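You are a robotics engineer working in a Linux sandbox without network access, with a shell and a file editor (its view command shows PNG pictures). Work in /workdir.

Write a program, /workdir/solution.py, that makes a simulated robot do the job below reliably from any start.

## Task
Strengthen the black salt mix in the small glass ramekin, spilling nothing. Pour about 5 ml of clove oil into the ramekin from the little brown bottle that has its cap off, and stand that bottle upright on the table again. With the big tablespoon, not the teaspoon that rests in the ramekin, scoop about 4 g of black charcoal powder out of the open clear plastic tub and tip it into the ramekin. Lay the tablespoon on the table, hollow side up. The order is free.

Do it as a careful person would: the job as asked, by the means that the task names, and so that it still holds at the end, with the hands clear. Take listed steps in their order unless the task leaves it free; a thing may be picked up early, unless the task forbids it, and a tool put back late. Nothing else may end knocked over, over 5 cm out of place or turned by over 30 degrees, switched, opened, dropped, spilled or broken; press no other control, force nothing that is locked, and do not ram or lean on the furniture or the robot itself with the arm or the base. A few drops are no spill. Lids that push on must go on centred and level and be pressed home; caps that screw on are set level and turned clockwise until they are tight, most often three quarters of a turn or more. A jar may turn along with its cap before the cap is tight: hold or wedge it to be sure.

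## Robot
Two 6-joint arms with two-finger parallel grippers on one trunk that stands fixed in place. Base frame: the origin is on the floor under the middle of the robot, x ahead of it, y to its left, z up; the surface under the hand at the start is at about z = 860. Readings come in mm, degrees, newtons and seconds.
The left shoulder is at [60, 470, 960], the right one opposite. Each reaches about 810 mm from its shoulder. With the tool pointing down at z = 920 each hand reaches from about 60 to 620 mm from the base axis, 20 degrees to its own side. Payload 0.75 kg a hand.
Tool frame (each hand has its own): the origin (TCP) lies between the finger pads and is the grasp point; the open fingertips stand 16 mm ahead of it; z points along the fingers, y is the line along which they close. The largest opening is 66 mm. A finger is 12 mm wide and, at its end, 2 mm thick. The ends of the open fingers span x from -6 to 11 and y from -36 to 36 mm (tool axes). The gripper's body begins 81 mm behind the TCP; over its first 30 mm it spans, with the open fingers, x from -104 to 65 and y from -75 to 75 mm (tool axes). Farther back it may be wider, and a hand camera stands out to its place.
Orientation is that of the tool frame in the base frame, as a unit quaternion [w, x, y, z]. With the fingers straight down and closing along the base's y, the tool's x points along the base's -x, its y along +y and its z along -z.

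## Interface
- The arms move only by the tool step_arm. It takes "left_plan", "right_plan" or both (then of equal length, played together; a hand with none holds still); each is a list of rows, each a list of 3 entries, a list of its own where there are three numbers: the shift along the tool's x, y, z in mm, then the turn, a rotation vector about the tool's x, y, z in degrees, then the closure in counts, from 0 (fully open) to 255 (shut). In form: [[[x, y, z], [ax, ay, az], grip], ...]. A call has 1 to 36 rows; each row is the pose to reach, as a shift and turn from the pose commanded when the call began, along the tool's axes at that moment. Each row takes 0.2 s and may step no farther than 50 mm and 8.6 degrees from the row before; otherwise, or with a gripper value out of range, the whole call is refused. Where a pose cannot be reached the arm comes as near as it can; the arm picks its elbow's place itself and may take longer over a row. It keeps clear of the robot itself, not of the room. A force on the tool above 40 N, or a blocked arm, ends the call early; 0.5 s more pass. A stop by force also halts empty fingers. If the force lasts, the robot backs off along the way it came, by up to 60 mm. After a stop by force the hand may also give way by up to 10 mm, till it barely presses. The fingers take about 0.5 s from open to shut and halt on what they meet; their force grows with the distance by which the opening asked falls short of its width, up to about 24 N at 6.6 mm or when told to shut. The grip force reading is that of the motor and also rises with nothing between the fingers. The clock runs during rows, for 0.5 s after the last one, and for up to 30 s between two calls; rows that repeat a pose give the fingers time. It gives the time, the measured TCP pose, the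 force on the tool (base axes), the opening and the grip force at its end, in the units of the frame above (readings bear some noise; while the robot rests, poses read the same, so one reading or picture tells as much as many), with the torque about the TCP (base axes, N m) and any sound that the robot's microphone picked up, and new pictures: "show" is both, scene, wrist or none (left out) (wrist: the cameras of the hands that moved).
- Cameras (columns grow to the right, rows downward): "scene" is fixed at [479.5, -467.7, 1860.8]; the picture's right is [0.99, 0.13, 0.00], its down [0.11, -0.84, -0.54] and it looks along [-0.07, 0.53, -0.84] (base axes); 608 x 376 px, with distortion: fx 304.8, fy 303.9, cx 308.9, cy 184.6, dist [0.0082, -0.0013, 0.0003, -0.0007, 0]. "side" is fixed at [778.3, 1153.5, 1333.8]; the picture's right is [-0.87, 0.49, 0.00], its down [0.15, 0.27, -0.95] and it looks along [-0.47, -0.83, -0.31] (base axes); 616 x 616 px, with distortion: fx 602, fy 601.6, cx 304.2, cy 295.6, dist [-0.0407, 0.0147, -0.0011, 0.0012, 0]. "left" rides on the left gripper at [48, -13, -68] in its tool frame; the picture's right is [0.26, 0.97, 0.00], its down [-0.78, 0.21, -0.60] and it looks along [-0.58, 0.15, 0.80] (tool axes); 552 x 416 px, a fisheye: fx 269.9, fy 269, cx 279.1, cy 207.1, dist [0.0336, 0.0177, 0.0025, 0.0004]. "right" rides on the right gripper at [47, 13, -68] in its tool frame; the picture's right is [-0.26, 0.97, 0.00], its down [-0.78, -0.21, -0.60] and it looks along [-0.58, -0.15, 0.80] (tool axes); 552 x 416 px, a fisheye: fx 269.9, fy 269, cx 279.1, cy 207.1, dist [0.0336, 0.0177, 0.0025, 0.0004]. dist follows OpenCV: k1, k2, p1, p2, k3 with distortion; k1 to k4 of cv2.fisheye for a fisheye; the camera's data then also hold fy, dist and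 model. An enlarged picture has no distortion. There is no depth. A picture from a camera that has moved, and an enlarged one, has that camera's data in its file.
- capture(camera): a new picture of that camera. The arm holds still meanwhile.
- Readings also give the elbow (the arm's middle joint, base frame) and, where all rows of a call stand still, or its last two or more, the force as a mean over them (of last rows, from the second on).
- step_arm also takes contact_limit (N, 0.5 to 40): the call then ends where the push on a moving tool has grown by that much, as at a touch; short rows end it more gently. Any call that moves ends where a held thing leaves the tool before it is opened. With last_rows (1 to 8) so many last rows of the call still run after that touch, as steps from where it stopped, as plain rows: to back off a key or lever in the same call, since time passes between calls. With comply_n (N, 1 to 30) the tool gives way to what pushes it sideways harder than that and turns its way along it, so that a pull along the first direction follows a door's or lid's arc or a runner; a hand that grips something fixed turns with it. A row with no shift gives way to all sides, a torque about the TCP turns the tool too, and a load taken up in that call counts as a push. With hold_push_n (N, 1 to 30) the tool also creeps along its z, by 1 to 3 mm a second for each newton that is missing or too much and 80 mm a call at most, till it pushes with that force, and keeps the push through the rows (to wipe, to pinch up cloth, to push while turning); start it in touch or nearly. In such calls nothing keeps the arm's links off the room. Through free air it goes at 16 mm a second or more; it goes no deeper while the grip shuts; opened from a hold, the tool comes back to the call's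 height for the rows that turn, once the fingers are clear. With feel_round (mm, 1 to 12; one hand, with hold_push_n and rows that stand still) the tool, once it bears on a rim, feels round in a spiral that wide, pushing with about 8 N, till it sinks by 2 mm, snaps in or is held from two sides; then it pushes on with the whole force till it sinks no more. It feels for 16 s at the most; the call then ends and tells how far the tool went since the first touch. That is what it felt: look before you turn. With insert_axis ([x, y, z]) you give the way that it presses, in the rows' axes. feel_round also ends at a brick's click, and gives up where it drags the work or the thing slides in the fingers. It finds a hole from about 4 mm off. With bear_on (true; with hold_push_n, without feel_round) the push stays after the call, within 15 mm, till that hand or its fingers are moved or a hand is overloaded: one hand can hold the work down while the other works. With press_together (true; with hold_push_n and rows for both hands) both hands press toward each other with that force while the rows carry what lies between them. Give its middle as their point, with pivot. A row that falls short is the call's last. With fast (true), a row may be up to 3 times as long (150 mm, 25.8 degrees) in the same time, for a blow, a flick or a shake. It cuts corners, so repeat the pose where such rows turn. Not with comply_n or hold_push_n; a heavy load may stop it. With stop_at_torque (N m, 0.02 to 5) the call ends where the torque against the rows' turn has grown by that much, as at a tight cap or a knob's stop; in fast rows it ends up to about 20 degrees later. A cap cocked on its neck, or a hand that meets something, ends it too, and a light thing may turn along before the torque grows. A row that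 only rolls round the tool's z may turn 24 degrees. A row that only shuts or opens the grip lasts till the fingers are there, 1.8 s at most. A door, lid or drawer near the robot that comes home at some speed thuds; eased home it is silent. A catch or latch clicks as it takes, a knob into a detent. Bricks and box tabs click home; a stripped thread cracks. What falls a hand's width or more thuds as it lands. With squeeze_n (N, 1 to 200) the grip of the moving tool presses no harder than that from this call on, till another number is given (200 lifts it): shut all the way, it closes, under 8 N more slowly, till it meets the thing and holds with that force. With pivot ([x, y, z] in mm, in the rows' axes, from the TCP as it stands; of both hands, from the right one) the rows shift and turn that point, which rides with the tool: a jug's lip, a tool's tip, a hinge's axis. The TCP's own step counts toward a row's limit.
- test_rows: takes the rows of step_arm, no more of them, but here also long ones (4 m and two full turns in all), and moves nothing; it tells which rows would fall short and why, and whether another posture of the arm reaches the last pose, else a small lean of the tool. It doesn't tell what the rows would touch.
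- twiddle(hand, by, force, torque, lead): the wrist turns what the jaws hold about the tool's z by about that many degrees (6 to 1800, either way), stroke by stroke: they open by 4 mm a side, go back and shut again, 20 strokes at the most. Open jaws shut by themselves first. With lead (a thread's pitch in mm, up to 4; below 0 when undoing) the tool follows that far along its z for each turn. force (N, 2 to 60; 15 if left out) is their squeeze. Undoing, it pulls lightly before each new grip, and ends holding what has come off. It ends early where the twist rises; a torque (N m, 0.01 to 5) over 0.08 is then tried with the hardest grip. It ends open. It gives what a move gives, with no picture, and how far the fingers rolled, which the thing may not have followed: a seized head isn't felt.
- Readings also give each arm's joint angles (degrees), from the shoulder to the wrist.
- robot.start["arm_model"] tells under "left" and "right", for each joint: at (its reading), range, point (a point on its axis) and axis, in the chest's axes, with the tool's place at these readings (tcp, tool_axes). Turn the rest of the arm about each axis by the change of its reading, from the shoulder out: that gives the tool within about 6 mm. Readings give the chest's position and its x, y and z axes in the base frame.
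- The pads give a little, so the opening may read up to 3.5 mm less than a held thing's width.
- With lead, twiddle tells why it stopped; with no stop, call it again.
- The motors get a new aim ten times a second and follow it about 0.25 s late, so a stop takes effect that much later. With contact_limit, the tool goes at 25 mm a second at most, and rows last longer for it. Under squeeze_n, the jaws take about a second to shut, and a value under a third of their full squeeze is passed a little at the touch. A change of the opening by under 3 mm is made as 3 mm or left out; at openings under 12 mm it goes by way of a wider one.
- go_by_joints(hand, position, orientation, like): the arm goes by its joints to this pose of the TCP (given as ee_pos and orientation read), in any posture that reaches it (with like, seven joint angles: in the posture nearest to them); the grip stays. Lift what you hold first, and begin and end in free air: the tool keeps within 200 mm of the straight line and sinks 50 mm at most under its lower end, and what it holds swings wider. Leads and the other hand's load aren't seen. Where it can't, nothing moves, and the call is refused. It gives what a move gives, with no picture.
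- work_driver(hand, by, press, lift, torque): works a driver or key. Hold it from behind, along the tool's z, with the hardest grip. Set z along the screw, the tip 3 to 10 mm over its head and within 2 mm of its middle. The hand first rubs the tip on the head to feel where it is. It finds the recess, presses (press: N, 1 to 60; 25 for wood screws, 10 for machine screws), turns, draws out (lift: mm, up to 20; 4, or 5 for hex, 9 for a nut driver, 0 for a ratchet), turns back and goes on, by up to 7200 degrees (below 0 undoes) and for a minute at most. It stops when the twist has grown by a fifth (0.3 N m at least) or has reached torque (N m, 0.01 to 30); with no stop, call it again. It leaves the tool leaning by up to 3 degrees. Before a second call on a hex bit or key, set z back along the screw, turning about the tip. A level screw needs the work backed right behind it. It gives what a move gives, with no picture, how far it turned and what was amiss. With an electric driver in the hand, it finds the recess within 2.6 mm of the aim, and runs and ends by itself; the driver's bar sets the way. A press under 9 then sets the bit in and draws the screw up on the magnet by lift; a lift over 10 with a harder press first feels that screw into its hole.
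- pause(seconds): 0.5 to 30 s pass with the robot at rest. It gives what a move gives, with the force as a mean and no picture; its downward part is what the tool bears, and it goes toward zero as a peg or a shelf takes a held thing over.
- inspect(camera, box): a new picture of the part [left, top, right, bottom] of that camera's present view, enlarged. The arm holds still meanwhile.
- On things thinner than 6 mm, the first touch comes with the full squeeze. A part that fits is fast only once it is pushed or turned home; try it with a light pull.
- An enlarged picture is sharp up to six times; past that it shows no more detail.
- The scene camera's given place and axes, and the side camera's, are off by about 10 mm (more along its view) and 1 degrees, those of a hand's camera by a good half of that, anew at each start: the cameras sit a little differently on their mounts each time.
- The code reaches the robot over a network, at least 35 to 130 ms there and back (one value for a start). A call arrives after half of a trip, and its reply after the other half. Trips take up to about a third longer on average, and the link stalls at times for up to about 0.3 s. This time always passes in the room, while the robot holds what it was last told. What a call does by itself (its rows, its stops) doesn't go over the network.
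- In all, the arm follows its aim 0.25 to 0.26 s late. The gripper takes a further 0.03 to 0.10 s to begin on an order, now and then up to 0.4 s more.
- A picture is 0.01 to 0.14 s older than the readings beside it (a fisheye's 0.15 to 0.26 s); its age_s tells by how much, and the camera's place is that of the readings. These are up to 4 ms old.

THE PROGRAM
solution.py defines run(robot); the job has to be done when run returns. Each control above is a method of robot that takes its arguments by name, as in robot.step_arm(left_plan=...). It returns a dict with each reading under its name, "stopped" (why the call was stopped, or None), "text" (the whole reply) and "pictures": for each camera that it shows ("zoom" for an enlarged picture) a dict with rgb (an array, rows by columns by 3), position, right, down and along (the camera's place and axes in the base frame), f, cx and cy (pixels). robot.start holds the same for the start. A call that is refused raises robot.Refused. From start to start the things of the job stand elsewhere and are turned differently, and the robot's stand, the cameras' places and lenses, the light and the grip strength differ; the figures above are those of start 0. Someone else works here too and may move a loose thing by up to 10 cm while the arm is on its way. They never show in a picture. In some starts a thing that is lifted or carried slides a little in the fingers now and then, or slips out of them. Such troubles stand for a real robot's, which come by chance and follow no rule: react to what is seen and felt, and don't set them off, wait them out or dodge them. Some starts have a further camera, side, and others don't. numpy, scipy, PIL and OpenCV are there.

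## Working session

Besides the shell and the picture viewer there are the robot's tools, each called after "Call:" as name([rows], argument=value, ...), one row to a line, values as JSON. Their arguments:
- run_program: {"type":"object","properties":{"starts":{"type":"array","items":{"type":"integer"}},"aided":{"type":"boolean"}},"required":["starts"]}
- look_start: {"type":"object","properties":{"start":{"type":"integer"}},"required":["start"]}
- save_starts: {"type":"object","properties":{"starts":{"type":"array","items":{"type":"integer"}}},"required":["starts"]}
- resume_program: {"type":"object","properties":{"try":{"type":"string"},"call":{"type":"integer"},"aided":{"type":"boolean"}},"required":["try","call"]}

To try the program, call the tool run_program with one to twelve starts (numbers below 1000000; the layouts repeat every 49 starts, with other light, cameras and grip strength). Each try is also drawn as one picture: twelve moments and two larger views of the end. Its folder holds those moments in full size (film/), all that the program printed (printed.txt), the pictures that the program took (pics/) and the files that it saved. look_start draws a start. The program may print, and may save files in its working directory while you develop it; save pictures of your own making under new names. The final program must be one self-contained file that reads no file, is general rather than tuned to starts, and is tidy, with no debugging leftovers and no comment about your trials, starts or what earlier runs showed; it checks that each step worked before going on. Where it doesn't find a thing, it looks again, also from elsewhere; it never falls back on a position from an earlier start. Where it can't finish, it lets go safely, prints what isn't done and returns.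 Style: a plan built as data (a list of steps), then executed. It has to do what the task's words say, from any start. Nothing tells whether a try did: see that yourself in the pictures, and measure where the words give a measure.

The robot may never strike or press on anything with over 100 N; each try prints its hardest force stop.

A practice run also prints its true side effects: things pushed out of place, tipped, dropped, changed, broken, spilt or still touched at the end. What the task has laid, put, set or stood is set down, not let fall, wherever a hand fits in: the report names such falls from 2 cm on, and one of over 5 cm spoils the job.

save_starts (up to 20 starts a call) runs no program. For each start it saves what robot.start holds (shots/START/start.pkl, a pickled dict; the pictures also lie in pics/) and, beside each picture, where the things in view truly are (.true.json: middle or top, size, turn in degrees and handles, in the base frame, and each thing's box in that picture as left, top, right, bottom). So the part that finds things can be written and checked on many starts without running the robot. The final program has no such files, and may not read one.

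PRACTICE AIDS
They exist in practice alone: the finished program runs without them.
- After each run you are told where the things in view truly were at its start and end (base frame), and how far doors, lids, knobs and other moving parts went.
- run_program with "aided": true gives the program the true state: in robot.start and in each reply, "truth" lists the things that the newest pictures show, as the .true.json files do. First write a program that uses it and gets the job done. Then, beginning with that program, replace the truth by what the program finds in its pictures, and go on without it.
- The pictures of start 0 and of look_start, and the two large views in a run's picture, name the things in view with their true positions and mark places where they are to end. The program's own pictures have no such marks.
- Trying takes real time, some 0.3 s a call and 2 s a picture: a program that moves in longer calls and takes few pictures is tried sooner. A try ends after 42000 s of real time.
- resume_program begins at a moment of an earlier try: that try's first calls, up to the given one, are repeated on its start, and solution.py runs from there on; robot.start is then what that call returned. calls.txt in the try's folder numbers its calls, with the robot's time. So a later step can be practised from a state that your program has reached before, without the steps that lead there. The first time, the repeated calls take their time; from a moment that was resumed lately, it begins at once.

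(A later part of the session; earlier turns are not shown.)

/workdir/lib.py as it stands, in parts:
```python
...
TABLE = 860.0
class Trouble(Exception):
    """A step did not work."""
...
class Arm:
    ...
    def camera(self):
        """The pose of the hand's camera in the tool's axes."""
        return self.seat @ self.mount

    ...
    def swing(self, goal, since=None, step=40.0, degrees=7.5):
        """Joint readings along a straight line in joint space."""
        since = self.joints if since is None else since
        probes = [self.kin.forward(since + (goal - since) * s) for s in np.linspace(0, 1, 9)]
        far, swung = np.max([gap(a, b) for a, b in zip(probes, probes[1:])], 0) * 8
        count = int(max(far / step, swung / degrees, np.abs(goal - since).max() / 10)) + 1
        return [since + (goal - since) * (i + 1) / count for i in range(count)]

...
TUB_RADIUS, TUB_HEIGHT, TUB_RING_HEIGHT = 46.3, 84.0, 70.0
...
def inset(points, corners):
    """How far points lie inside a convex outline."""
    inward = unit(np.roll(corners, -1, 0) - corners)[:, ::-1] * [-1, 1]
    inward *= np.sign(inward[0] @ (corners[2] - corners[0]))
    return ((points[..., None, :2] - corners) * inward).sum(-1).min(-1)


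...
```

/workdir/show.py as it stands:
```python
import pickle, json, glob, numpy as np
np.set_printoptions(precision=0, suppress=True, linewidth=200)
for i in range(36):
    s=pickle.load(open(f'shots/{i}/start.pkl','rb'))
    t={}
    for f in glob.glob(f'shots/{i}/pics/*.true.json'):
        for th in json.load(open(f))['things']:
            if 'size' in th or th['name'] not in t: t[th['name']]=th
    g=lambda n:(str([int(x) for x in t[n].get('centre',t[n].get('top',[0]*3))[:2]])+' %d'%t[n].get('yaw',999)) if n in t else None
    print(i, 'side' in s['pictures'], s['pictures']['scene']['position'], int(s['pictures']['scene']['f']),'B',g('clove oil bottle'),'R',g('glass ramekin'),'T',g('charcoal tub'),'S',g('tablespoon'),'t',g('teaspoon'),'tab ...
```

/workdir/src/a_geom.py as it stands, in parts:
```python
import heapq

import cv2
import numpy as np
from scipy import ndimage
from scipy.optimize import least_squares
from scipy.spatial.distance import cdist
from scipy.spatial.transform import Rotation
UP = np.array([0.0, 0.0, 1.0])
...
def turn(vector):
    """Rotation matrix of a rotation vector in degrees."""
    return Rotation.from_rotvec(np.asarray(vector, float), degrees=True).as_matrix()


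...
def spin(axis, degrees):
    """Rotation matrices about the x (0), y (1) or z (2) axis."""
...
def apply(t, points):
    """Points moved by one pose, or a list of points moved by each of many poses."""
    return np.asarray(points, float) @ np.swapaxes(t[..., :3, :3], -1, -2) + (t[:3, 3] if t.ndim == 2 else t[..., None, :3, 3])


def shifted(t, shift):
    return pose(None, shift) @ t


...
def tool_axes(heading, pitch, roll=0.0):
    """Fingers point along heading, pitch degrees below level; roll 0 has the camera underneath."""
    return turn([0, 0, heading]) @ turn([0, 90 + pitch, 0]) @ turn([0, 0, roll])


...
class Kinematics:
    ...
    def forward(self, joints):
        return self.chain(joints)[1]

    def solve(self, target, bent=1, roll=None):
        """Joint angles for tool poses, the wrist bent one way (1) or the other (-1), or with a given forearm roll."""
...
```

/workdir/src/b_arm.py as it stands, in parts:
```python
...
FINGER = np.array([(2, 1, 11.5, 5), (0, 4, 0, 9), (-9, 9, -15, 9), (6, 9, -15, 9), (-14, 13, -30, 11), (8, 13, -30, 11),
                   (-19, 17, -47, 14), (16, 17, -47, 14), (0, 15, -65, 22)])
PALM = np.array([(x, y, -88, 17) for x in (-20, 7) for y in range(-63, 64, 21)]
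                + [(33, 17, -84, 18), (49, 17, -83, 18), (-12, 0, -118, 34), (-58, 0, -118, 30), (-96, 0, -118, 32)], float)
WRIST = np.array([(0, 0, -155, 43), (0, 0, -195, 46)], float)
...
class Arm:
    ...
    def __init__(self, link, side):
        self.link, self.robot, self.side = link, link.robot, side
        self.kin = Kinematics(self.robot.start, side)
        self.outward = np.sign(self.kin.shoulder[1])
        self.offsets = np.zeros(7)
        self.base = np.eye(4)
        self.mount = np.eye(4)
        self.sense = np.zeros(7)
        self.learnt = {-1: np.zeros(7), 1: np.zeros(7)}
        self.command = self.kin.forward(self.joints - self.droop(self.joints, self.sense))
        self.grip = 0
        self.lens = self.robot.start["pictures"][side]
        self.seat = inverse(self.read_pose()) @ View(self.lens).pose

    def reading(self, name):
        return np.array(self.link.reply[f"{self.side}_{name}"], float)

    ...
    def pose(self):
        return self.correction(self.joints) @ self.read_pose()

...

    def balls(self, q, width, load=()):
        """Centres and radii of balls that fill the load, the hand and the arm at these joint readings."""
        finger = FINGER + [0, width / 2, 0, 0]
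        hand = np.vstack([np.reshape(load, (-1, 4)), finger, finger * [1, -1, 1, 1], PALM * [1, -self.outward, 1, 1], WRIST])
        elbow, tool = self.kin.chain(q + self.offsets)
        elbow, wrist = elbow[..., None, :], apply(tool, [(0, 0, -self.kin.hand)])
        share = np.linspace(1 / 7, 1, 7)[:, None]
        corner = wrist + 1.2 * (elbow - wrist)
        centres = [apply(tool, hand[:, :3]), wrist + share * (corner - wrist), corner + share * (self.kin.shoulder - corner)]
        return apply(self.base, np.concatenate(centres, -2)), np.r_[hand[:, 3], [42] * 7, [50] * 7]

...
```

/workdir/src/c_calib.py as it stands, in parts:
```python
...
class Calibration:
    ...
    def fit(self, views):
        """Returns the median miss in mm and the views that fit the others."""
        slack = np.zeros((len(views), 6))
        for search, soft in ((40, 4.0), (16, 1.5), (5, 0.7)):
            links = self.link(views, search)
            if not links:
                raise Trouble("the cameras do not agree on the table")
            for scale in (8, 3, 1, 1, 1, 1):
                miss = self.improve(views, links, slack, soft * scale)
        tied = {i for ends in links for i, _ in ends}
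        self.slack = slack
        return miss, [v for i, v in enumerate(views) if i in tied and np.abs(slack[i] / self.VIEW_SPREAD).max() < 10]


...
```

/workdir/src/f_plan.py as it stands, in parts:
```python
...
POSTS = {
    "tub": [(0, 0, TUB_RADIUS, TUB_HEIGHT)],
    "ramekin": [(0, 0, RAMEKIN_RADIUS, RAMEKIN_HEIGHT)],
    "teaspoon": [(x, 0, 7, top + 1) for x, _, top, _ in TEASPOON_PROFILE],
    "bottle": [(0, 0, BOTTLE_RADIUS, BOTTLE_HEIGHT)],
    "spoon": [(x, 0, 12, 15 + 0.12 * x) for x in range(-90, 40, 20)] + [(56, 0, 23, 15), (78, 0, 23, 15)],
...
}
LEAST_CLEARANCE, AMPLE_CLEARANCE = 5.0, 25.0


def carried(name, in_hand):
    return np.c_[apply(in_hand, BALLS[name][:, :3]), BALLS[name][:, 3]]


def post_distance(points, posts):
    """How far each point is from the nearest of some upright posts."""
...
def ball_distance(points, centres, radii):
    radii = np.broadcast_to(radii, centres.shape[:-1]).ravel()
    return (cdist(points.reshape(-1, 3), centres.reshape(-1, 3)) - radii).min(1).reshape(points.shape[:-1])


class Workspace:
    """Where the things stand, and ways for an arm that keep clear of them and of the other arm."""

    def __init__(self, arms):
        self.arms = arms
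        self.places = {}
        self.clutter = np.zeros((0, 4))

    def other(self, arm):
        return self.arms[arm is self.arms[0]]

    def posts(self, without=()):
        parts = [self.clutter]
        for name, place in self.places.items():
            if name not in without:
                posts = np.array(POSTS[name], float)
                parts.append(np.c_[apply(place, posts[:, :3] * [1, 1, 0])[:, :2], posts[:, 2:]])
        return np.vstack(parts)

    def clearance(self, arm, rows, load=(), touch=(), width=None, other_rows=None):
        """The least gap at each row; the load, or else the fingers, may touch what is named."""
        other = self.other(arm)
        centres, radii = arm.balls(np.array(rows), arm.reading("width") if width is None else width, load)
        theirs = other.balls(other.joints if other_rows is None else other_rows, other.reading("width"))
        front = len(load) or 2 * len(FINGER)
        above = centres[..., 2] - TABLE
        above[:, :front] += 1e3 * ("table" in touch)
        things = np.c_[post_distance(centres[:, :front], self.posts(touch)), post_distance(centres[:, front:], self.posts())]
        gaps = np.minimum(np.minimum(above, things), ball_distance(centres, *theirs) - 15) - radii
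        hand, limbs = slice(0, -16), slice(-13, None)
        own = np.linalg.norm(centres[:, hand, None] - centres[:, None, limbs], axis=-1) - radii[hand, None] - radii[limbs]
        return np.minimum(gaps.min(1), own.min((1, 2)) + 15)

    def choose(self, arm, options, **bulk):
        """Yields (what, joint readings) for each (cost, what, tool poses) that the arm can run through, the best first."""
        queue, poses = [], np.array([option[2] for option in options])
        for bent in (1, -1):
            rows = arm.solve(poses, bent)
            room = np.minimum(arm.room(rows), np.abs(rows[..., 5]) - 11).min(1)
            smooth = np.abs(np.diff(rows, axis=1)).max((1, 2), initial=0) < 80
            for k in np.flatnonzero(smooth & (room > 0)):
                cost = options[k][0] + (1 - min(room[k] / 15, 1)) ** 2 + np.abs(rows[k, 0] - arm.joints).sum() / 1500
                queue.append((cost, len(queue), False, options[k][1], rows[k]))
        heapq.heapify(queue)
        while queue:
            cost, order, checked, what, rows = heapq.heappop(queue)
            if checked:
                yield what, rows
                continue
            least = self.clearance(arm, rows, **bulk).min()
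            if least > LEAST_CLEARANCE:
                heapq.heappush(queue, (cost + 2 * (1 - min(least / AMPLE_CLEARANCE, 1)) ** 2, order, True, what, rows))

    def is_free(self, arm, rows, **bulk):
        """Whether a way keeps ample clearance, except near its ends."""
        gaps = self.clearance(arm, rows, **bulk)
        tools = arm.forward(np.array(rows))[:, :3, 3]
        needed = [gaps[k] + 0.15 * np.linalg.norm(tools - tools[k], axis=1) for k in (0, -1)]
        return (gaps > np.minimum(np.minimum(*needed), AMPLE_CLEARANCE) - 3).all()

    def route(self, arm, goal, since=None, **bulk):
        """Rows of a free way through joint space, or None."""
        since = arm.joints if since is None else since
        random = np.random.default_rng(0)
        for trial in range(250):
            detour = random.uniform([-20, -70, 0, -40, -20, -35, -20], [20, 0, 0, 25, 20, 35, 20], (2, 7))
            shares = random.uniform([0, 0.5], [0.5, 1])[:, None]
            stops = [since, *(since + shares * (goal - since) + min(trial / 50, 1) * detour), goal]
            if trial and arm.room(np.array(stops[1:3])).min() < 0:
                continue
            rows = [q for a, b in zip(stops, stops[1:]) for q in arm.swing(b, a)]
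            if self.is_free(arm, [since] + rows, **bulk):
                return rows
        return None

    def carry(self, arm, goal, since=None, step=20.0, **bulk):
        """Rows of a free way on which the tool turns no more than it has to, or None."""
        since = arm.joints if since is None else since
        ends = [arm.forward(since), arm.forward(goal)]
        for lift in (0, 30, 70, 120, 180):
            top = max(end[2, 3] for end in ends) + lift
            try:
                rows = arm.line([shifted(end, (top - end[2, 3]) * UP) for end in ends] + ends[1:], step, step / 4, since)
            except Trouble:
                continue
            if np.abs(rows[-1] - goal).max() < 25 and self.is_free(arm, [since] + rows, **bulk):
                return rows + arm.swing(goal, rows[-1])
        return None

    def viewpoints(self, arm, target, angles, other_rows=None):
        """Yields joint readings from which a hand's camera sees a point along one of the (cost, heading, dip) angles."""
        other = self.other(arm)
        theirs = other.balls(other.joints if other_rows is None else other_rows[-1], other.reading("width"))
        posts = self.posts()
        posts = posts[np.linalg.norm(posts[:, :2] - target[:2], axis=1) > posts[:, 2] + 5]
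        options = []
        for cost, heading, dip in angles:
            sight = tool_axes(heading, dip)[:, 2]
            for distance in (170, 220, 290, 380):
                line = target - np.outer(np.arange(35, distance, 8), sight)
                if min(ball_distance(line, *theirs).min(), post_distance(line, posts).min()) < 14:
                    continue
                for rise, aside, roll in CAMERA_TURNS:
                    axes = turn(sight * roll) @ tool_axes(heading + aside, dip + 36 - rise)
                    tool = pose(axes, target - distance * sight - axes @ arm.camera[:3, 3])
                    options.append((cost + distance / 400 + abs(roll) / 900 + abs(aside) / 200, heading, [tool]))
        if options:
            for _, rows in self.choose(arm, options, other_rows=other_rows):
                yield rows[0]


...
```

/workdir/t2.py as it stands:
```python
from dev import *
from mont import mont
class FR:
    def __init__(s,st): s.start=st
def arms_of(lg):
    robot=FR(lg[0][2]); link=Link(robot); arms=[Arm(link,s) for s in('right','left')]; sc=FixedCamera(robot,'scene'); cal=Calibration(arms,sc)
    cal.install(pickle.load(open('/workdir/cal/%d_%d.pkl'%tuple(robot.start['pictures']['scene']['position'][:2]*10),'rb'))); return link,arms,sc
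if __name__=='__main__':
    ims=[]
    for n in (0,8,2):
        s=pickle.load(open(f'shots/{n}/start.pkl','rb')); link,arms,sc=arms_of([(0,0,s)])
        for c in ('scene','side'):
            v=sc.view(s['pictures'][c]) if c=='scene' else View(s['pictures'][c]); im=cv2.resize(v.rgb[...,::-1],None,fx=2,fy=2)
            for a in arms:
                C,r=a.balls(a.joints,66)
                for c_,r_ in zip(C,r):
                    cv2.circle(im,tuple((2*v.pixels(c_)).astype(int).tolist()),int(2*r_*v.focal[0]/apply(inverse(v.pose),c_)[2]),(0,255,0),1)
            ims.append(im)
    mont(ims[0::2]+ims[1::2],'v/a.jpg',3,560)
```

```bash
cd /workdir && python show.py && cat mont.py build.sh && ls runs && ls cal
```

```text
0 True [ 480. -468. 1861.] 304 B [541, 445] -84 R [500, 171] -90 T [413, 19] 37 S [579, -240] -91 t [512, 207] -106 tab [712.0, -236.0, 860.0] []
1 True [ 817. -221. 1727.] 430 B [357, 316] -107 R [284, 50] -90 T [251, -63] 100 S [390, -342] -82 t [296, 86] -106 tab [662.0, -236.0, 860.0] []
2 True [-335. -464. 1501.] 509 B [228, 107] -34 R [283, 0] -90 T [376, -127] -124 S [309, -287] 170 t [295, 36] -106 tab [662.0, -286.0, 860.0] []
3 True [ 814.  356. 1528.] 444 B [430, 266] 28 R [339, 50] -90 T [408, -199] -146 S [253, -359] 105 t [351, 86] -106 tab [662.0, -236.0, 860.0] ['cauldron handle', 'salt drum lid']
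4 True [ 814.  236. 1712.] 492 B [460, 289] -14 R [500, 2] -90 T [355, -122] 60 S [408, -308] -128 t [512, 38] -106 tab [712.0, -436.0, 860.0] []
5 True [1119. -604. 1849.] 509 B [451, 366] 22 R [450, 226] -90 T [330, 127] -108 S [538, -172] 99 t [462, 262] -106 tab None []
6 True [ 716. -340. 1754.] 338 B [326, 324] 22 R [386, 50] -90 T [294, -123] 144 S [485, -223] 160 t [398, 86] -106 tab [662.0, -236.0, 860.0] []
7 True [ 839.  333. 1725.] 415 B [562, 279] 18 R [497, 50] -90 T [597, -149] -27 S [498, -379] -152 t [509, 86] -106 tab [762.0, -236.0, 860.0] []
8 True [ 827.  586. 1926.] 499 B [576, 297] -154 R [500, 54] -90 T [399, -159] -87 S [521, -372] -60 t [512, 90] -106 tab [712.0, -186.0, 860.0] []
9 True [ 745. -252. 1740.] 384 B [439, 319] 1 R [358, 50] -90 T [354, -141] -40 S [474, -206] -85 t [370, 86] -106 tab [712.0, -236.0, 860.0] []
10 True [1067. -138. 1532.] 488 B [483, 369] -9 R [500, 130] -90 T [493, -53] 179 S [457, -235] -155 t [512, 166] -106 tab [712.0, -236.0, 860.0] []
11 True [ 917. -340. 1678.] 377 B [652, 440] 9 R [550, 274] -90 T [542, 3] -23 S [508, -163] -8 t None tab [762.0, -186.0, 860.0] []
12 True [ 909.  694. 1855.] 509 B [487, 357] -103 R [550, 136] -90 T [614, 17] 94 S [538, -295] 119 t [562, 172] -106 tab [762.0, -236.0, 860.0] []
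13 True [ 800. -445. 1591.] 393 B [614, 172] 132 R [500, 129] -90 T [523, 14] 84 S [526, -162] 141 t [512, 165] -106 tab [712.0, -286.0, 860.0] []
14 True [ 926.   25. 1717.] 509 B [455, 245] -93 R [500, 93] -90 T [441, -61] 178 S [559, -223] -118 t [512, 129] -106 tab [712.0, -236.0, 860.0] []
15 True [ 639. -590. 1716.] 464 B [400, 454] 125 R [450, 192] -90 T [579, 46] -46 S [320, -125] 73 t [462, 228] -106 tab [662.0, -236.0, 860.0] []
16 True [ 870. -700. 1642.] 361 B [504, 225] -7 R [550, -14] -90 T [679, -178] -66 S [593, -375] -120 t [562, 22] -106 tab [762.0, -386.0, 860.0] []
17 True [ 930.  308. 1666.] 497 B [539, 363] 62 R [500, 174] -90 T [608, 42] -43 S [396, -128] -19 t [512, 210] -106 tab [712.0, -236.0, 860.0] []
18 True [1042. -355. 1477.] 418 B [489, 250] 160 R [403, 50] -90 T [312, -67] 3 S [517, -256] -63 t [415, 86] -106 tab [712.0, -236.0, 860.0] []
19 True [ 959. -166. 1570.] 423 B [382, 342] -65 R [461, 100] -90 T [572, -48] -138 S [410, -137] -91 t [473, 136] -106 tab [712.0, -186.0, 860.0] []
20 True [ 787. -559. 1625.] 345 B [374, 384] 177 R [393, 100] -90 T [471, -70] -112 S [470, -323] -18 t [405, 136] -106 tab [662.0, -186.0, 860.0] []
21 True [ 325. -676. 1757.] 509 B [596, 439] 27 R [450, 208] -90 T [330, 55] -90 S [406, -83] 20 t [462, 244] -106 tab None []
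22 True [1065.  -78. 1442.] 472 B [588, 282] -119 R [446, 100] -90 T [574, 14] 17 S [464, -137] -9 t [458, 136] -106 tab [762.0, -186.0, 860.0] []
23 True [ 934. -299. 1554.] 412 B [419, 442] 115 R [500, 216] -90 T [477, 96] 145 S [487, -129] 108 t [512, 252] -106 tab [712.0, -186.0, 860.0] []
24 True [ 739.  950. 1533.] 509 B [562, 353] -85 R [500, 141] -90 T [416, -36] -168 S [439, -272] -91 t [512, 177] -106 tab [712.0, -236.0, 860.0] []
25 True [1011. -269. 1692.] 446 B [593, 327] 64 R [500, 248] -90 T [636, 155] 78 S [405, -106] -141 t [512, 284] -106 tab [712.0, -136.0, 860.0] []
26 True [1027. -120. 1765.] 468 B [503, 69] 49 R [420, 0] -90 T [456, -176] -144 S [413, -432] -60 t [432, 36] -106 tab [712.0, -286.0, 860.0] ['olive oil cap', 'olive oil bottle']
27 True [ 884. -706. 1498.] 391 B [555, 310] -156 R [550, 54] -90 T [575, -200] 71 S [512, -375] 86 t [562, 90] -106 tab [762.0, -286.0, 860.0] []
28 True [1236. -445. 1693.] 509 B [589, 349] 106 R [550, 217] -90 T [496, 13] 164 S [465, -198] 175 t [562, 253] -106 tab [762.0, -186.0, 860.0] []
29 True [ 728. -702. 1431.] 407 B [442, 142] 111 R [538, 50] -90 T [577, -110] -136 S [461, -292] -163 t [550, 86] -106 tab [712.0, -236.0, 860.0] []
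30 True [ 691.  577. 1557.] 509 B [432, 184] -4 R [500, -62] -90 T [452, -223] 102 S [628, -317] 81 t [512, -26] -106 tab [712.0, -536.0, 860.0] []
31 True [1154.  731. 1555.] 470 B [659, 327] -157 R [500, 142] -90 T [432, -44] 60 S [486, -291] -2 t [512, 178] -106 tab [712.0, -286.0, 860.0] []
32 True [ 897. -203. 1677.] 509 B [538, 133] -173 R [412, 0] -90 T [505, -142] -90 S [375, -410] 137 t [424, 36] -106 tab [712.0, -286.0, 860.0] []
33 True [1238. -116. 1602.] 509 B [582, 212] -9 R [500, 41] -90 T [608, -127] -116 S [484, -290] 159 t [512, 77] -106 tab [712.0, -286.0, 860.0] []
34 True [  82.  785. 1731.] 354 B [613, 177] 59 R [527, 0] -90 T [660, -189] 121 S [495, -364] 31 t [539, 36] -106 tab [712.0, -286.0, 860.0] []
35 True [ 659. -770. 1488.] 498 B [452, 391] -145 R [500, 158] -90 T [379, 0] 44 S [533, -112] 172 t [512, 194] -106 tab None []
import sys, cv2, numpy as np
def mont(files, out, cols=3, w=None, labels=None):
    ims=[cv2.imread(f) if isinstance(f,str) else f for f in files]
    if w: ims=[cv2.resize(i,(w,int(i.shape[0]*w/i.shape[1])),interpolation=cv2.INTER_AREA if w<i.shape[1] else cv2.INTER_CUBIC) for i in ims]
    H=max(i.shape[0] for i in ims); W=max(i.shape[1] for i in ims)
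    rows=(len(ims)+cols-1)//cols
    o=np.zeros((rows*H,cols*W,3),np.uint8)
    for k,i in enumerate(ims):
        r,c=divmod(k,cols); o[r*H:r*H+i.shape[0],c*W:c*W+i.shape[1]]=i
        l=labels[k] if labels else (files[k][-24:] if isinstance(files[k],str) else str(k))
        cv2.putText(o,str(l),(c*W+3,r*H+14),0,0.45,(0,0,0),3);cv2.putText(o,str(l),(c*W+3,r*H+14),0,0.45,(0,255,255),1)
    cv2.imwrite(out,o)
if __name__=='__main__':
    mont(sys.argv[4:],sys.argv[1],int(sys.argv[2]),int(sys.argv[3]) or None)
cd /workdir; cat src/[a-z]_*.py > lib.py
003_start1
004_start14
004_start9
005_start14
005_start9
006_start14
007_start14
008_start0
008_start1
008_start13
008_start2
008_start26
008_start8
009_start8
010_start8
011_start8
012_start8
013_start8
014_start8
015_start8
016_start8
017_start0
017_start1
017_start13
017_start2
017_start26
017_start8
018_start0
018_start1
018_start26
018_start8
-3348_-4635.pkl
10269_-1200.pkl
4795_-4677.pkl
7995_-4450.pkl
8174_-2207.pkl
8267_5855.pkl
```

View /workdir/start0/pics/000_scene.png

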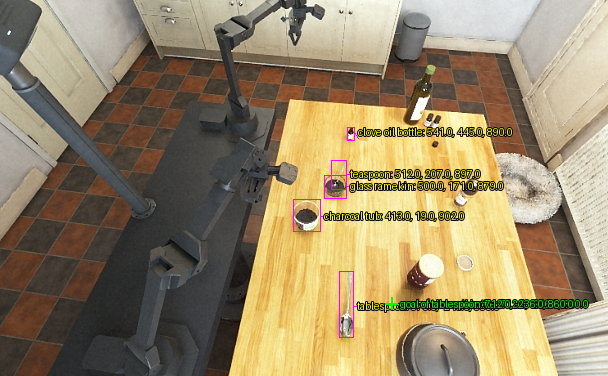

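```bash
cd /workdir && ls runs/013_start8 | head -80 && python mont.py v/a.jpg 4 400 runs/013_start8/{c,d,e,f}0.png runs/013_start8/{c,d,e,f}1.png runs/013_start8/{g,h,i}0.png runs/013_start8/g1.png
```

```text
a0.png
a0.view
a0d.png
a1.png
a1.view
a1d.png
b0.png
b0.view
b0d.png
b1.png
b1.view
b1d.png
c0.png
c0.view
c0d.png
c1.png
c1.view
c1d.png
calls.txt
d0.png
d0.view
d0d.png
d1.png
d1.view
d1d.png
e0.png
e0.view
e0d.png
e1.png
e1.view
e1d.png
f0.png
f0.view
f0d.png
f1.png
f1.view
f1d.png
film
film.png
g0.png
g0.view
g0d.png
g1.png
g1.view
g1d.png
h0.png
h0.view
h0d.png
h1.png
h1.view
h1d.png
i0.png
i0.view
i0d.png
i1.png
i1.view
i1d.png
log.pkl
out.txt
pics
printed.txt
solution.py
```

View /workdir/v/a.jpg

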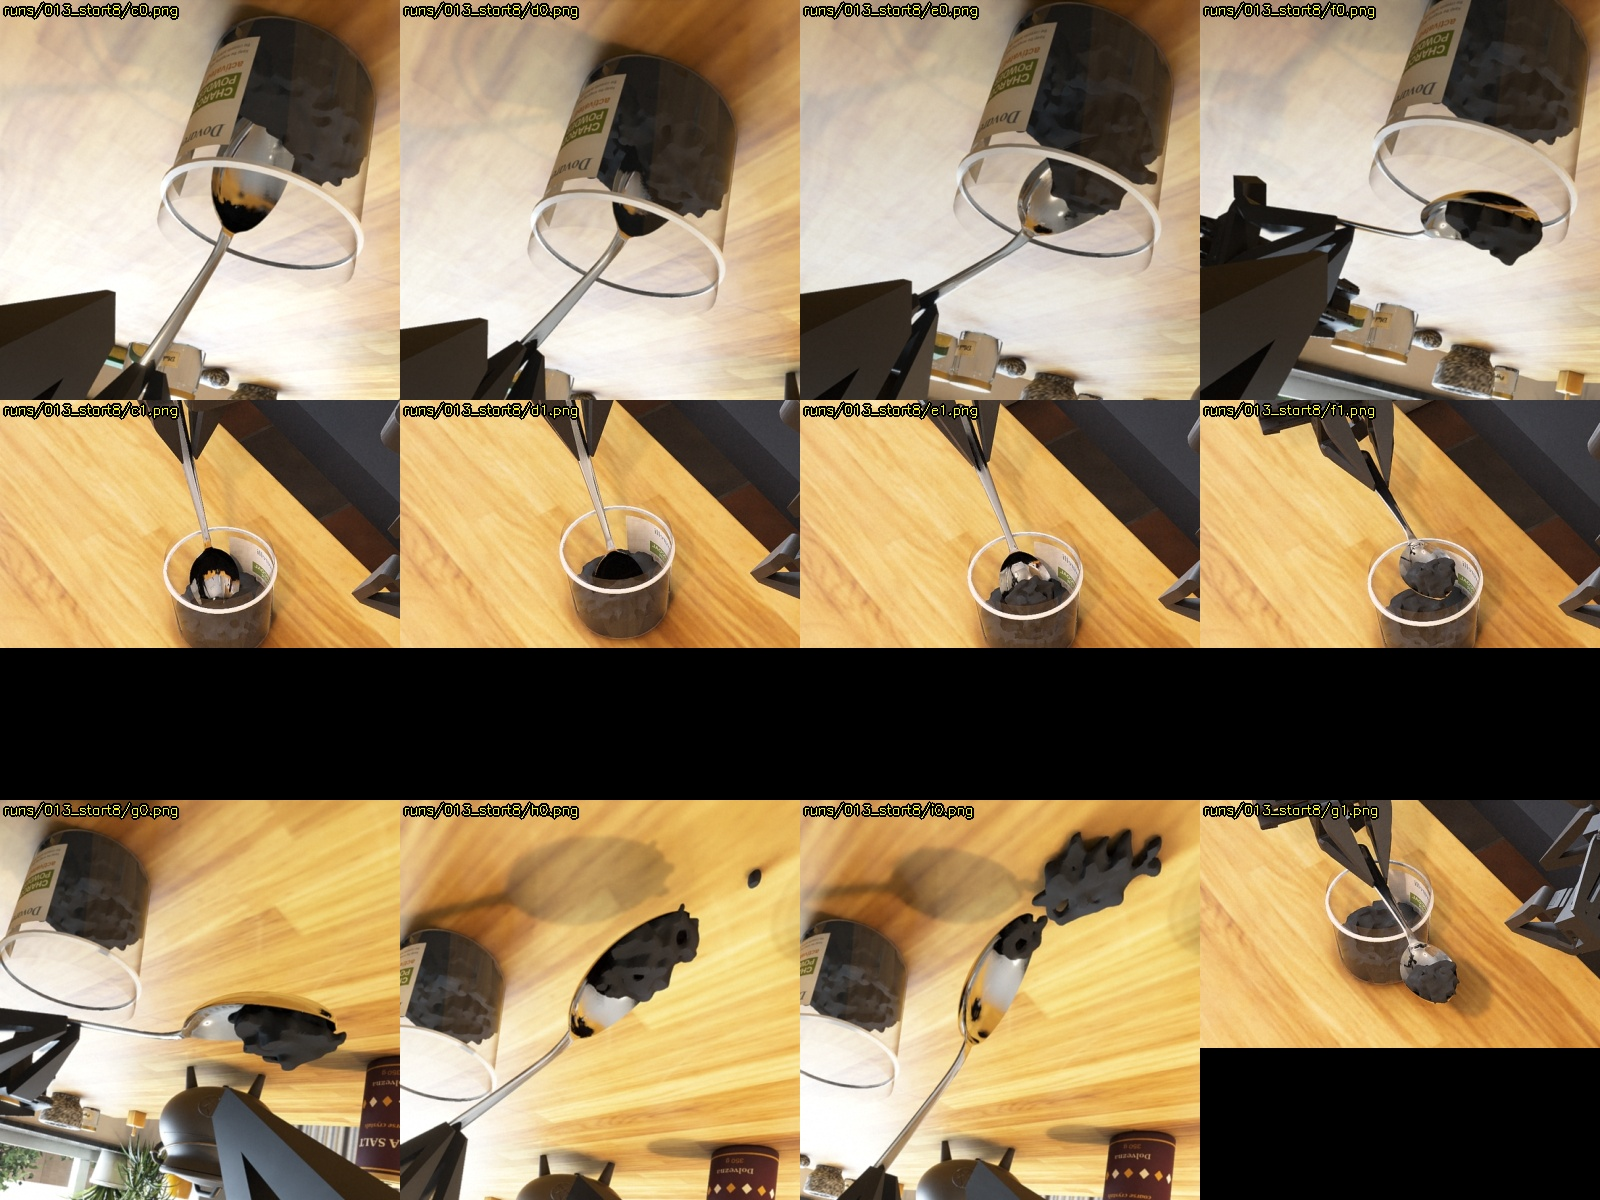

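```bash
cd /workdir
cat t3.py; python - <<'EOF'
import re
p='src/b_arm.py'; s=open(p).read()
s=s.replace('''        self.grip = 0
''','''        self.grip, self.load = 0, ()
''')
s=s.replace('''    def balls(self, q, width, load=()):
        """Centres and radii of balls that fill the load, the hand and the arm at these joint readings."""
        finger = FINGER + [0, width / 2, 0, 0]
        hand = np.vstack([np.reshape(load, (-1, 4)), finger, finger * [1, -1, 1, 1], PALM * [1, -self.outward, 1, 1], WRIST])
''','''    def hand(self, load):
        finger = FINGER + [0, self.reading("width") / 2, 0, 0]
        return np.vstack([np.reshape(load, (-1, 4)), finger, finger * [1, -1, 1, 1], PALM * [1, -self.outward, 1, 1], WRIST])

    def balls(self, q, load=()):
        """Centres and radii of balls that fill the load, the hand and the arm at these joint readings."""
        hand = self.hand(load)
''')
open(p,'w').write(s)
EOF
python - <<'EOF'
import pickle
s=pickle.load(open('/workdir/shots/0/start.pkl','rb')); print(s['arm_model']['right']['range']); print(s.keys())
import numpy as np
for i in range(0,36,3):
    s=pickle.load(open(f'/workdir/shots/{i}/start.pkl','rb')); print(i,s['left_ee_pos'],s['right_ee_pos'],s['right_joint angles'])
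EOF
```

```text
from t2 import *
for d in ('018_start0','018_start8','018_start26'):
  lg=load_log('runs/'+d); link,(R,L),sc=arms_of(lg)
  for i,(n,k,r) in enumerate(lg[:19]):
    if n=='step_arm' and 'left_plan' in k and i>8: link.reply=r; print(i,len(k['left_plan']),k['left_plan'][-1][2],L.pose[:3,3],L.joints,L.reading('wrist_force'),np.array(k['left_plan'][-1][0]))
[[-175.0, 175.0], [-104.0, 70.0], [0.0, 0.0], [2.0, 178.0], [-175.0, 175.0], [-105.0, 126.0], [-175.0, 175.0]]
dict_keys(['stopped', 'text', 'time', 'left_ee_pos', 'left_orientation', 'left_wrist_force', 'left_wrist_torque', 'left_width', 'left_gripper_force', 'left_joint angles', 'left_elbow', 'right_ee_pos', 'right_orientation', 'right_wrist_force', 'right_wrist_torque', 'right_width', 'right_gripper_force', 'right_joint angles', 'right_elbow', 'chest position', 'chest axes', 'pictures', 'arm_model'])
0 [267.6, 763.9, 1101.7] [288.9, -29.1, 1101.1] [62.6, 42.9, 0.0, 14.5, 0.0, 123.7, 62.5]
3 [264.7, 119.1, 1139.8] [315.4, -161.5, 1104.6] [50.4, 9.5, 0.0, 69.3, 0.0, 101.8, 50.3]
6 [316.0, 160.6, 1104.7] [278.8, -81.1, 1104.0] [60.7, 20.4, 0.0, 53.4, 0.0, 106.9, 60.6]
9 [269.1, 109.5, 1104.0] [280.2, -76.5, 1103.6] [60.8, 21.7, 0.0, 51.5, 0.1, 107.5, 60.7]
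12 [288.5, 750.1, 1102.2] [280.1, -73.2, 1103.1] [60.9, 22.6, 0.0, 50.2, 0.2, 108.0, 60.8]
15 [336.2, 366.7, 1105.2] [300.2, -470.2, 1158.4] [0.0, -19.3, 0.0, 90.8, -0.1, 108.9, -0.1]
18 [312.2, 168.5, 1104.1] [272.5, -100.0, 1103.8] [60.1, 15.5, 0.0, 60.9, 0.0, 104.3, 60.0]
21 [322.3, 363.3, 1105.7] [300.5, -470.3, 1158.0] [0.0, -19.3, 0.0, 90.8, -0.1, 108.9, 0.1]
24 [233.5, 675.3, 1136.0] [279.5, -77.2, 1103.3] [60.8, 21.5, 0.0, 52.0, 0.0, 107.4, 60.7]
27 [274.9, 92.4, 1104.4] [266.9, -114.6, 1104.8] [59.8, 11.9, 0.0, 65.9, 0.1, 102.8, 59.8]
30 [281.5, 71.5, 1103.8] [256.7, -135.3, 1142.9] [59.5, 9.1, 0.0, 62.2, 0.1, 109.3, 59.4]
33 [338.3, 706.9, 1092.9] [307.6, -176.2, 1128.8] [49.9, 7.2, 0.0, 67.6, 0.0, 105.8, 49.8]
```

```bash
cd /workdir && python - <<'EOF'
p='src/f_plan.py'; s=open(p).read()
head=s[:s.index('class Workspace')]
head=head.replace('LEAST_CLEARANCE, AMPLE_CLEARANCE = 5.0, 25.0','LEAST_CLEARANCE, AMPLE_CLEARANCE = 5.0, 25.0\nTRAVEL_HEIGHT = TUB_HEIGHT + 12\nLARGEST_SHIFT = 100.0')
body='''class Workspace:
    """Where the things stand, and ways for an arm that keep clear of them and of the other arm."""

    def __init__(self, arms):
        self.arms = arms
        self.places = {}
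        self.corners = None
        self.clutter = UNSEEN_CLUTTER

    def other(self, arm):
        return self.arms[arm is self.arms[0]]

    def posts(self, without=(), margin=0.0):
        return np.vstack([self.clutter] + [posts_of(name, place) + [0, 0, margin, 0]
                                           for name, place in self.places.items() if name not in without])

    def vacancy(self, name, place):
        """How much room a thing would have there, from the others and from the table's edge."""
        own = posts_of(name, place)
        feet = np.c_[own[:, :2], np.full(len(own), TABLE)]
        return (np.minimum(post_distance(feet, self.posts([name])), inset(feet, self.corners)) - own[:, 2]).min()

    def clearance(self, arm, rows, load=None, touch=(), margin=0.0, other_rows=None):
        """The least gap at each row; the load, or else the fingers, may touch what is named."""
        other, load = self.other(arm), arm.load if load is None else load
        centres, radii = arm.balls(np.array(rows), load)
        theirs = other.balls(other.joints if other_rows is None else other_rows, other.load)
        front = len(load) or 2 * len(FINGER)
        above = centres[..., 2] - TABLE
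        above[:, :len(load) + 2 * len(FINGER)] += 1e3 * ("table" in touch)
        things = np.c_[post_distance(centres[:, :front], self.posts(touch, margin)),
                       post_distance(centres[:, front:], self.posts((), margin))]
        gaps = np.minimum(np.minimum(above, things), ball_distance(centres, *theirs) - 15) - radii
        hand, limbs = slice(0, -16), slice(-13, None)
        own = np.linalg.norm(centres[:, hand, None] - centres[:, None, limbs], axis=-1) - radii[hand, None] - radii[limbs]
        return np.minimum(gaps.min(1), own.min((1, 2)) + 15)

    def choose(self, arm, options, **bulk):
        """Yields (cost, what, joint readings) for each (cost, what, tool poses) that the arm can run through, the best first."""
        queue, poses = [], np.array([option[2] for option in options])
        for bent in (1, -1) if options else ():
            rows = arm.solve(poses, bent)
            room = np.minimum(arm.room(rows), np.abs(rows[..., 5]) - 11).min(1)
            smooth = np.abs(np.diff(rows, axis=1)).max((1, 2), initial=0) < 80
            for k in np.flatnonzero(smooth & (room > 0)):
                cost = options[k][0] + (1 - min(room[k] / 15, 1)) ** 2 + np.abs(rows[k, 0] - arm.joints).sum() / 1500
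                queue.append((cost, len(queue), False, options[k][1], rows[k]))
        heapq.heapify(queue)
        while queue:
            cost, order, checked, what, rows = heapq.heappop(queue)
            if checked:
                yield cost, what, rows
                continue
            least = self.clearance(arm, rows, **bulk).min()
            if least > LEAST_CLEARANCE:
                heapq.heappush(queue, (cost + 2 * (1 - min(least / AMPLE_CLEARANCE, 1)) ** 2, order, True, what, rows))

    def is_free(self, arm, rows):
        """Whether a way keeps ample clearance except near its ends, even if a thing is moved meanwhile."""
        gaps = self.clearance(arm, rows, margin=LARGEST_SHIFT)
        tools = arm.forward(np.array(rows))[:, :3, 3]
        needed = [gaps[k] + 0.15 * np.linalg.norm(tools - tools[k], axis=1) for k in (0, -1)]
        return (gaps > np.minimum(np.minimum(*needed), AMPLE_CLEARANCE) - 3).all()

    def route(self, arm, goal, lean=180.0):
        """Rows of a free way through joint space on which the load leans no more than that, or None."""
        since, upward = arm.joints, arm.forward(arm.joints)[2, :3]
        random = np.random.default_rng(0)
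        pace = (25.0, 5.0) if len(arm.load) else (40.0, 7.5)
        for trial in range(200):
            detour = random.uniform([-20, -70, 0, -40, -20, -35, -20], [20, 0, 0, 25, 20, 35, 20], (2, 7))
            shares = random.uniform([0, 0.5], [0.5, 1])[:, None]
            stops = [since, *(since + shares * (goal - since) + min(trial / 50, 1) * detour), goal]
            probes = np.concatenate([np.linspace(a, b, 8) for a, b in zip(stops, stops[1:])])
            if (arm.forward(probes)[:, 2, :3] @ upward).min() < np.cos(np.radians(lean)):
                continue
            if trial and arm.room(np.array(stops[1:3])).min() < 0:
                continue
            rows = [q for a, b in zip(stops, stops[1:]) for q in arm.swing(b, a, *pace)]
            if self.is_free(arm, [since] + rows):
                return rows
        return None

    def carry(self, arm, goal):
        """Rows of a free way on which the tool turns no more than it has to, or None."""
        ends = [arm.forward(arm.joints), arm.forward(goal)]
        for lift in (0, 20, 50, 100, 160):
            top = max(end[2, 3] for end in ends) + lift
            try:
                rows = arm.line([shifted(end, (top - end[2, 3]) * UP) for end in ends] + ends[1:], 16, 4)
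            except Trouble:
                continue
            if np.abs(rows[-1] - goal).max() < 25 and self.is_free(arm, [arm.joints] + rows):
                return rows + arm.swing(goal, rows[-1])
        return None

    def manoeuvre(self, arm, options, touch=(), lean=180.0):
        """The best of the (cost, what, tool poses) options, begun from travel height: what, the way there, its rows."""
        options = [(cost, what, [raised(arm, poses[0]), *poses]) for cost, what, poses in options]
        for _, what, rows in itertools.islice(self.choose(arm, options, touch=touch), 40):
            way = (len(arm.load) and self.carry(arm, rows[0])) or self.route(arm, rows[0], lean)
            if way:
                return what, way, rows
        raise Trouble(f"the {arm.side} arm has no free way there")

    def viewpoints(self, arm, target, angles, other_rows, watched):
        """Yields joint readings from which a hand's camera sees a point along one of the (cost, heading, dip) angles."""
        theirs = self.other(arm).balls(watched)
        posts = self.posts()
        posts = posts[np.linalg.norm(posts[:, :2] - target[:2], axis=1) > posts[:, 2] + 25]
        options = []
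        for cost, heading, dip in angles:
            sight = tool_axes(heading, dip)[:, 2]
            for distance in (200, 250, 320, 400):
                line = target - np.outer(np.arange(35, distance, 8), sight)
                if min(ball_distance(line, *theirs).min(), post_distance(line, posts).min()) < 14:
                    continue
                for rise, aside, roll in CAMERA_TURNS:
                    axes = turn(sight * roll) @ tool_axes(heading + aside, dip + 36 - rise)
                    tool = pose(axes, target - distance * sight - axes @ arm.camera[:3, 3])
                    options.append((cost + distance / 400 + abs(roll) / 900 + abs(aside) / 200, None, [tool]))
        for _, _, rows in self.choose(arm, options, margin=LARGEST_SHIFT, other_rows=other_rows):
            yield rows[0]
'''
extra='''UNSEEN_CLUTTER = np.array([(1e4 + 200, 0, 1e4, 100), (1e4 + 650, 0, 1e4, 300)])

# Degrees by which a point looked at lies above and beside the picture's middle, and the roll about the line of sight.
CAMERA_TURNS = [(rise, aside, roll) for rise, aside in ((14, 0), (22, 0), (24, 22), (24, -22))
                for roll in (0, 45, -45, 90, -90, 135, -135, 180)]


def posts_of(name, place):
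    posts = np.array(POSTS[name], float)
    return np.c_[apply(place, posts[:, :3] * [1, 1, 0])[:, :2], posts[:, 2:]]


def lowest(place, balls):
    return (balls[:, :3] @ place[2, :3] - balls[:, 3]).min() + place[2, 3] - TABLE


def raised(arm, tool):
    """The pose straight above at which the hand and its load pass over all the things of the job."""
    return shifted(tool, max(TRAVEL_HEIGHT - lowest(tool, arm.hand(arm.load)), 0) * UP)


def carried('''
head=head.replace('\n\ndef carried(',extra)
open(p,'w').write(head+body)
p='src/a_geom.py'; s=open(p).read()
s=s.replace('import heapq\n','import heapq\nimport itertools\nfrom collections import Counter, namedtuple\n').replace('from scipy.optimize import least_squares\n','')
s=s.replace('return turn([0, 0, heading]) @ turn([0, 90 + pitch, 0]) @ turn([0, 0, roll])','return spin(2, heading) @ spin(1, 90 + pitch) @ spin(2, roll)')
open(p,'w').write(s)
p='src/c_calib.py'; s=open(p).read()
s=s.replace('        self.slack = slack\n','')
open(p,'w').write(s)
EOF
sh build.sh; python -c "import lib"; sed -n 1,50p src/f_plan.py
```

```text
# ---------------------------------------------------------------- keeping clear of things

# Each thing as upright posts (x, y, radius, height) where it stands, and as balls (x, y, z, radius) when carried.
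POSTS = {
    "tub": [(0, 0, TUB_RADIUS, TUB_HEIGHT)],
    "ramekin": [(0, 0, RAMEKIN_RADIUS, RAMEKIN_HEIGHT)],
    "teaspoon": [(x, 0, 7, top + 1) for x, _, top, _ in TEASPOON_PROFILE],
    "bottle": [(0, 0, BOTTLE_RADIUS, BOTTLE_HEIGHT)],
    "spoon": [(x, 0, 12, 15 + 0.12 * x) for x in range(-90, 40, 20)] + [(56, 0, 23, 15), (78, 0, 23, 15)],
}
BALLS = {
    "bottle": np.array([(0, 0, 9, 15), (0, 0, 21, 14), (0, 0, 33, 14), (0, 0, 47, 9), (0, 0, 55, 9)], float),
    "spoon": np.array([(x, 0, 14 + 0.15 * x, 7) for x in range(-30, 40, 13)]
                      + [(x, y, 9, 12) for x in (52, 68, 82) for y in (-10, 10)] + [(92, 0, 11, 9)], float),
}
LEAST_CLEARANCE, AMPLE_CLEARANCE = 5.0, 25.0
TRAVEL_HEIGHT = TUB_HEIGHT + 12
LARGEST_SHIFT = 100.0
UNSEEN_CLUTTER = np.array([(1e4 + 200, 0, 1e4, 100), (1e4 + 650, 0, 1e4, 300)])

# Degrees by which a point looked at lies above and beside the picture's middle, and the roll about the line of sight.
CAMERA_TURNS = [(rise, aside, roll) for rise, aside in ((14, 0), (22, 0), (24, 22), (24, -22))
                for roll in (0, 45, -45, 90, -90, 135, -135, 180)]


def posts_of(name, place):
    posts = np.array(POSTS[name], float)
    return np.c_[apply(place, posts[:, :3] * [1, 1, 0])[:, :2], posts[:, 2:]]


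def lowest(place, balls):
    return (balls[:, :3] @ place[2, :3] - balls[:, 3]).min() + place[2, 3] - TABLE


def raised(arm, tool):
    """The pose straight above at which the hand and its load pass over all the things of the job."""
    return shifted(tool, max(TRAVEL_HEIGHT - lowest(tool, arm.hand(arm.load)), 0) * UP)


def carried(name, in_hand):
    return np.c_[apply(in_hand, BALLS[name][:, :3]), BALLS[name][:, 3]]


def post_distance(points, posts):
    """How far each point is from the nearest of some upright posts."""
    flat = points.reshape(-1, 3)
    if len(posts) == 0:
        return np.full(points.shape[:-1], 1e3)
```

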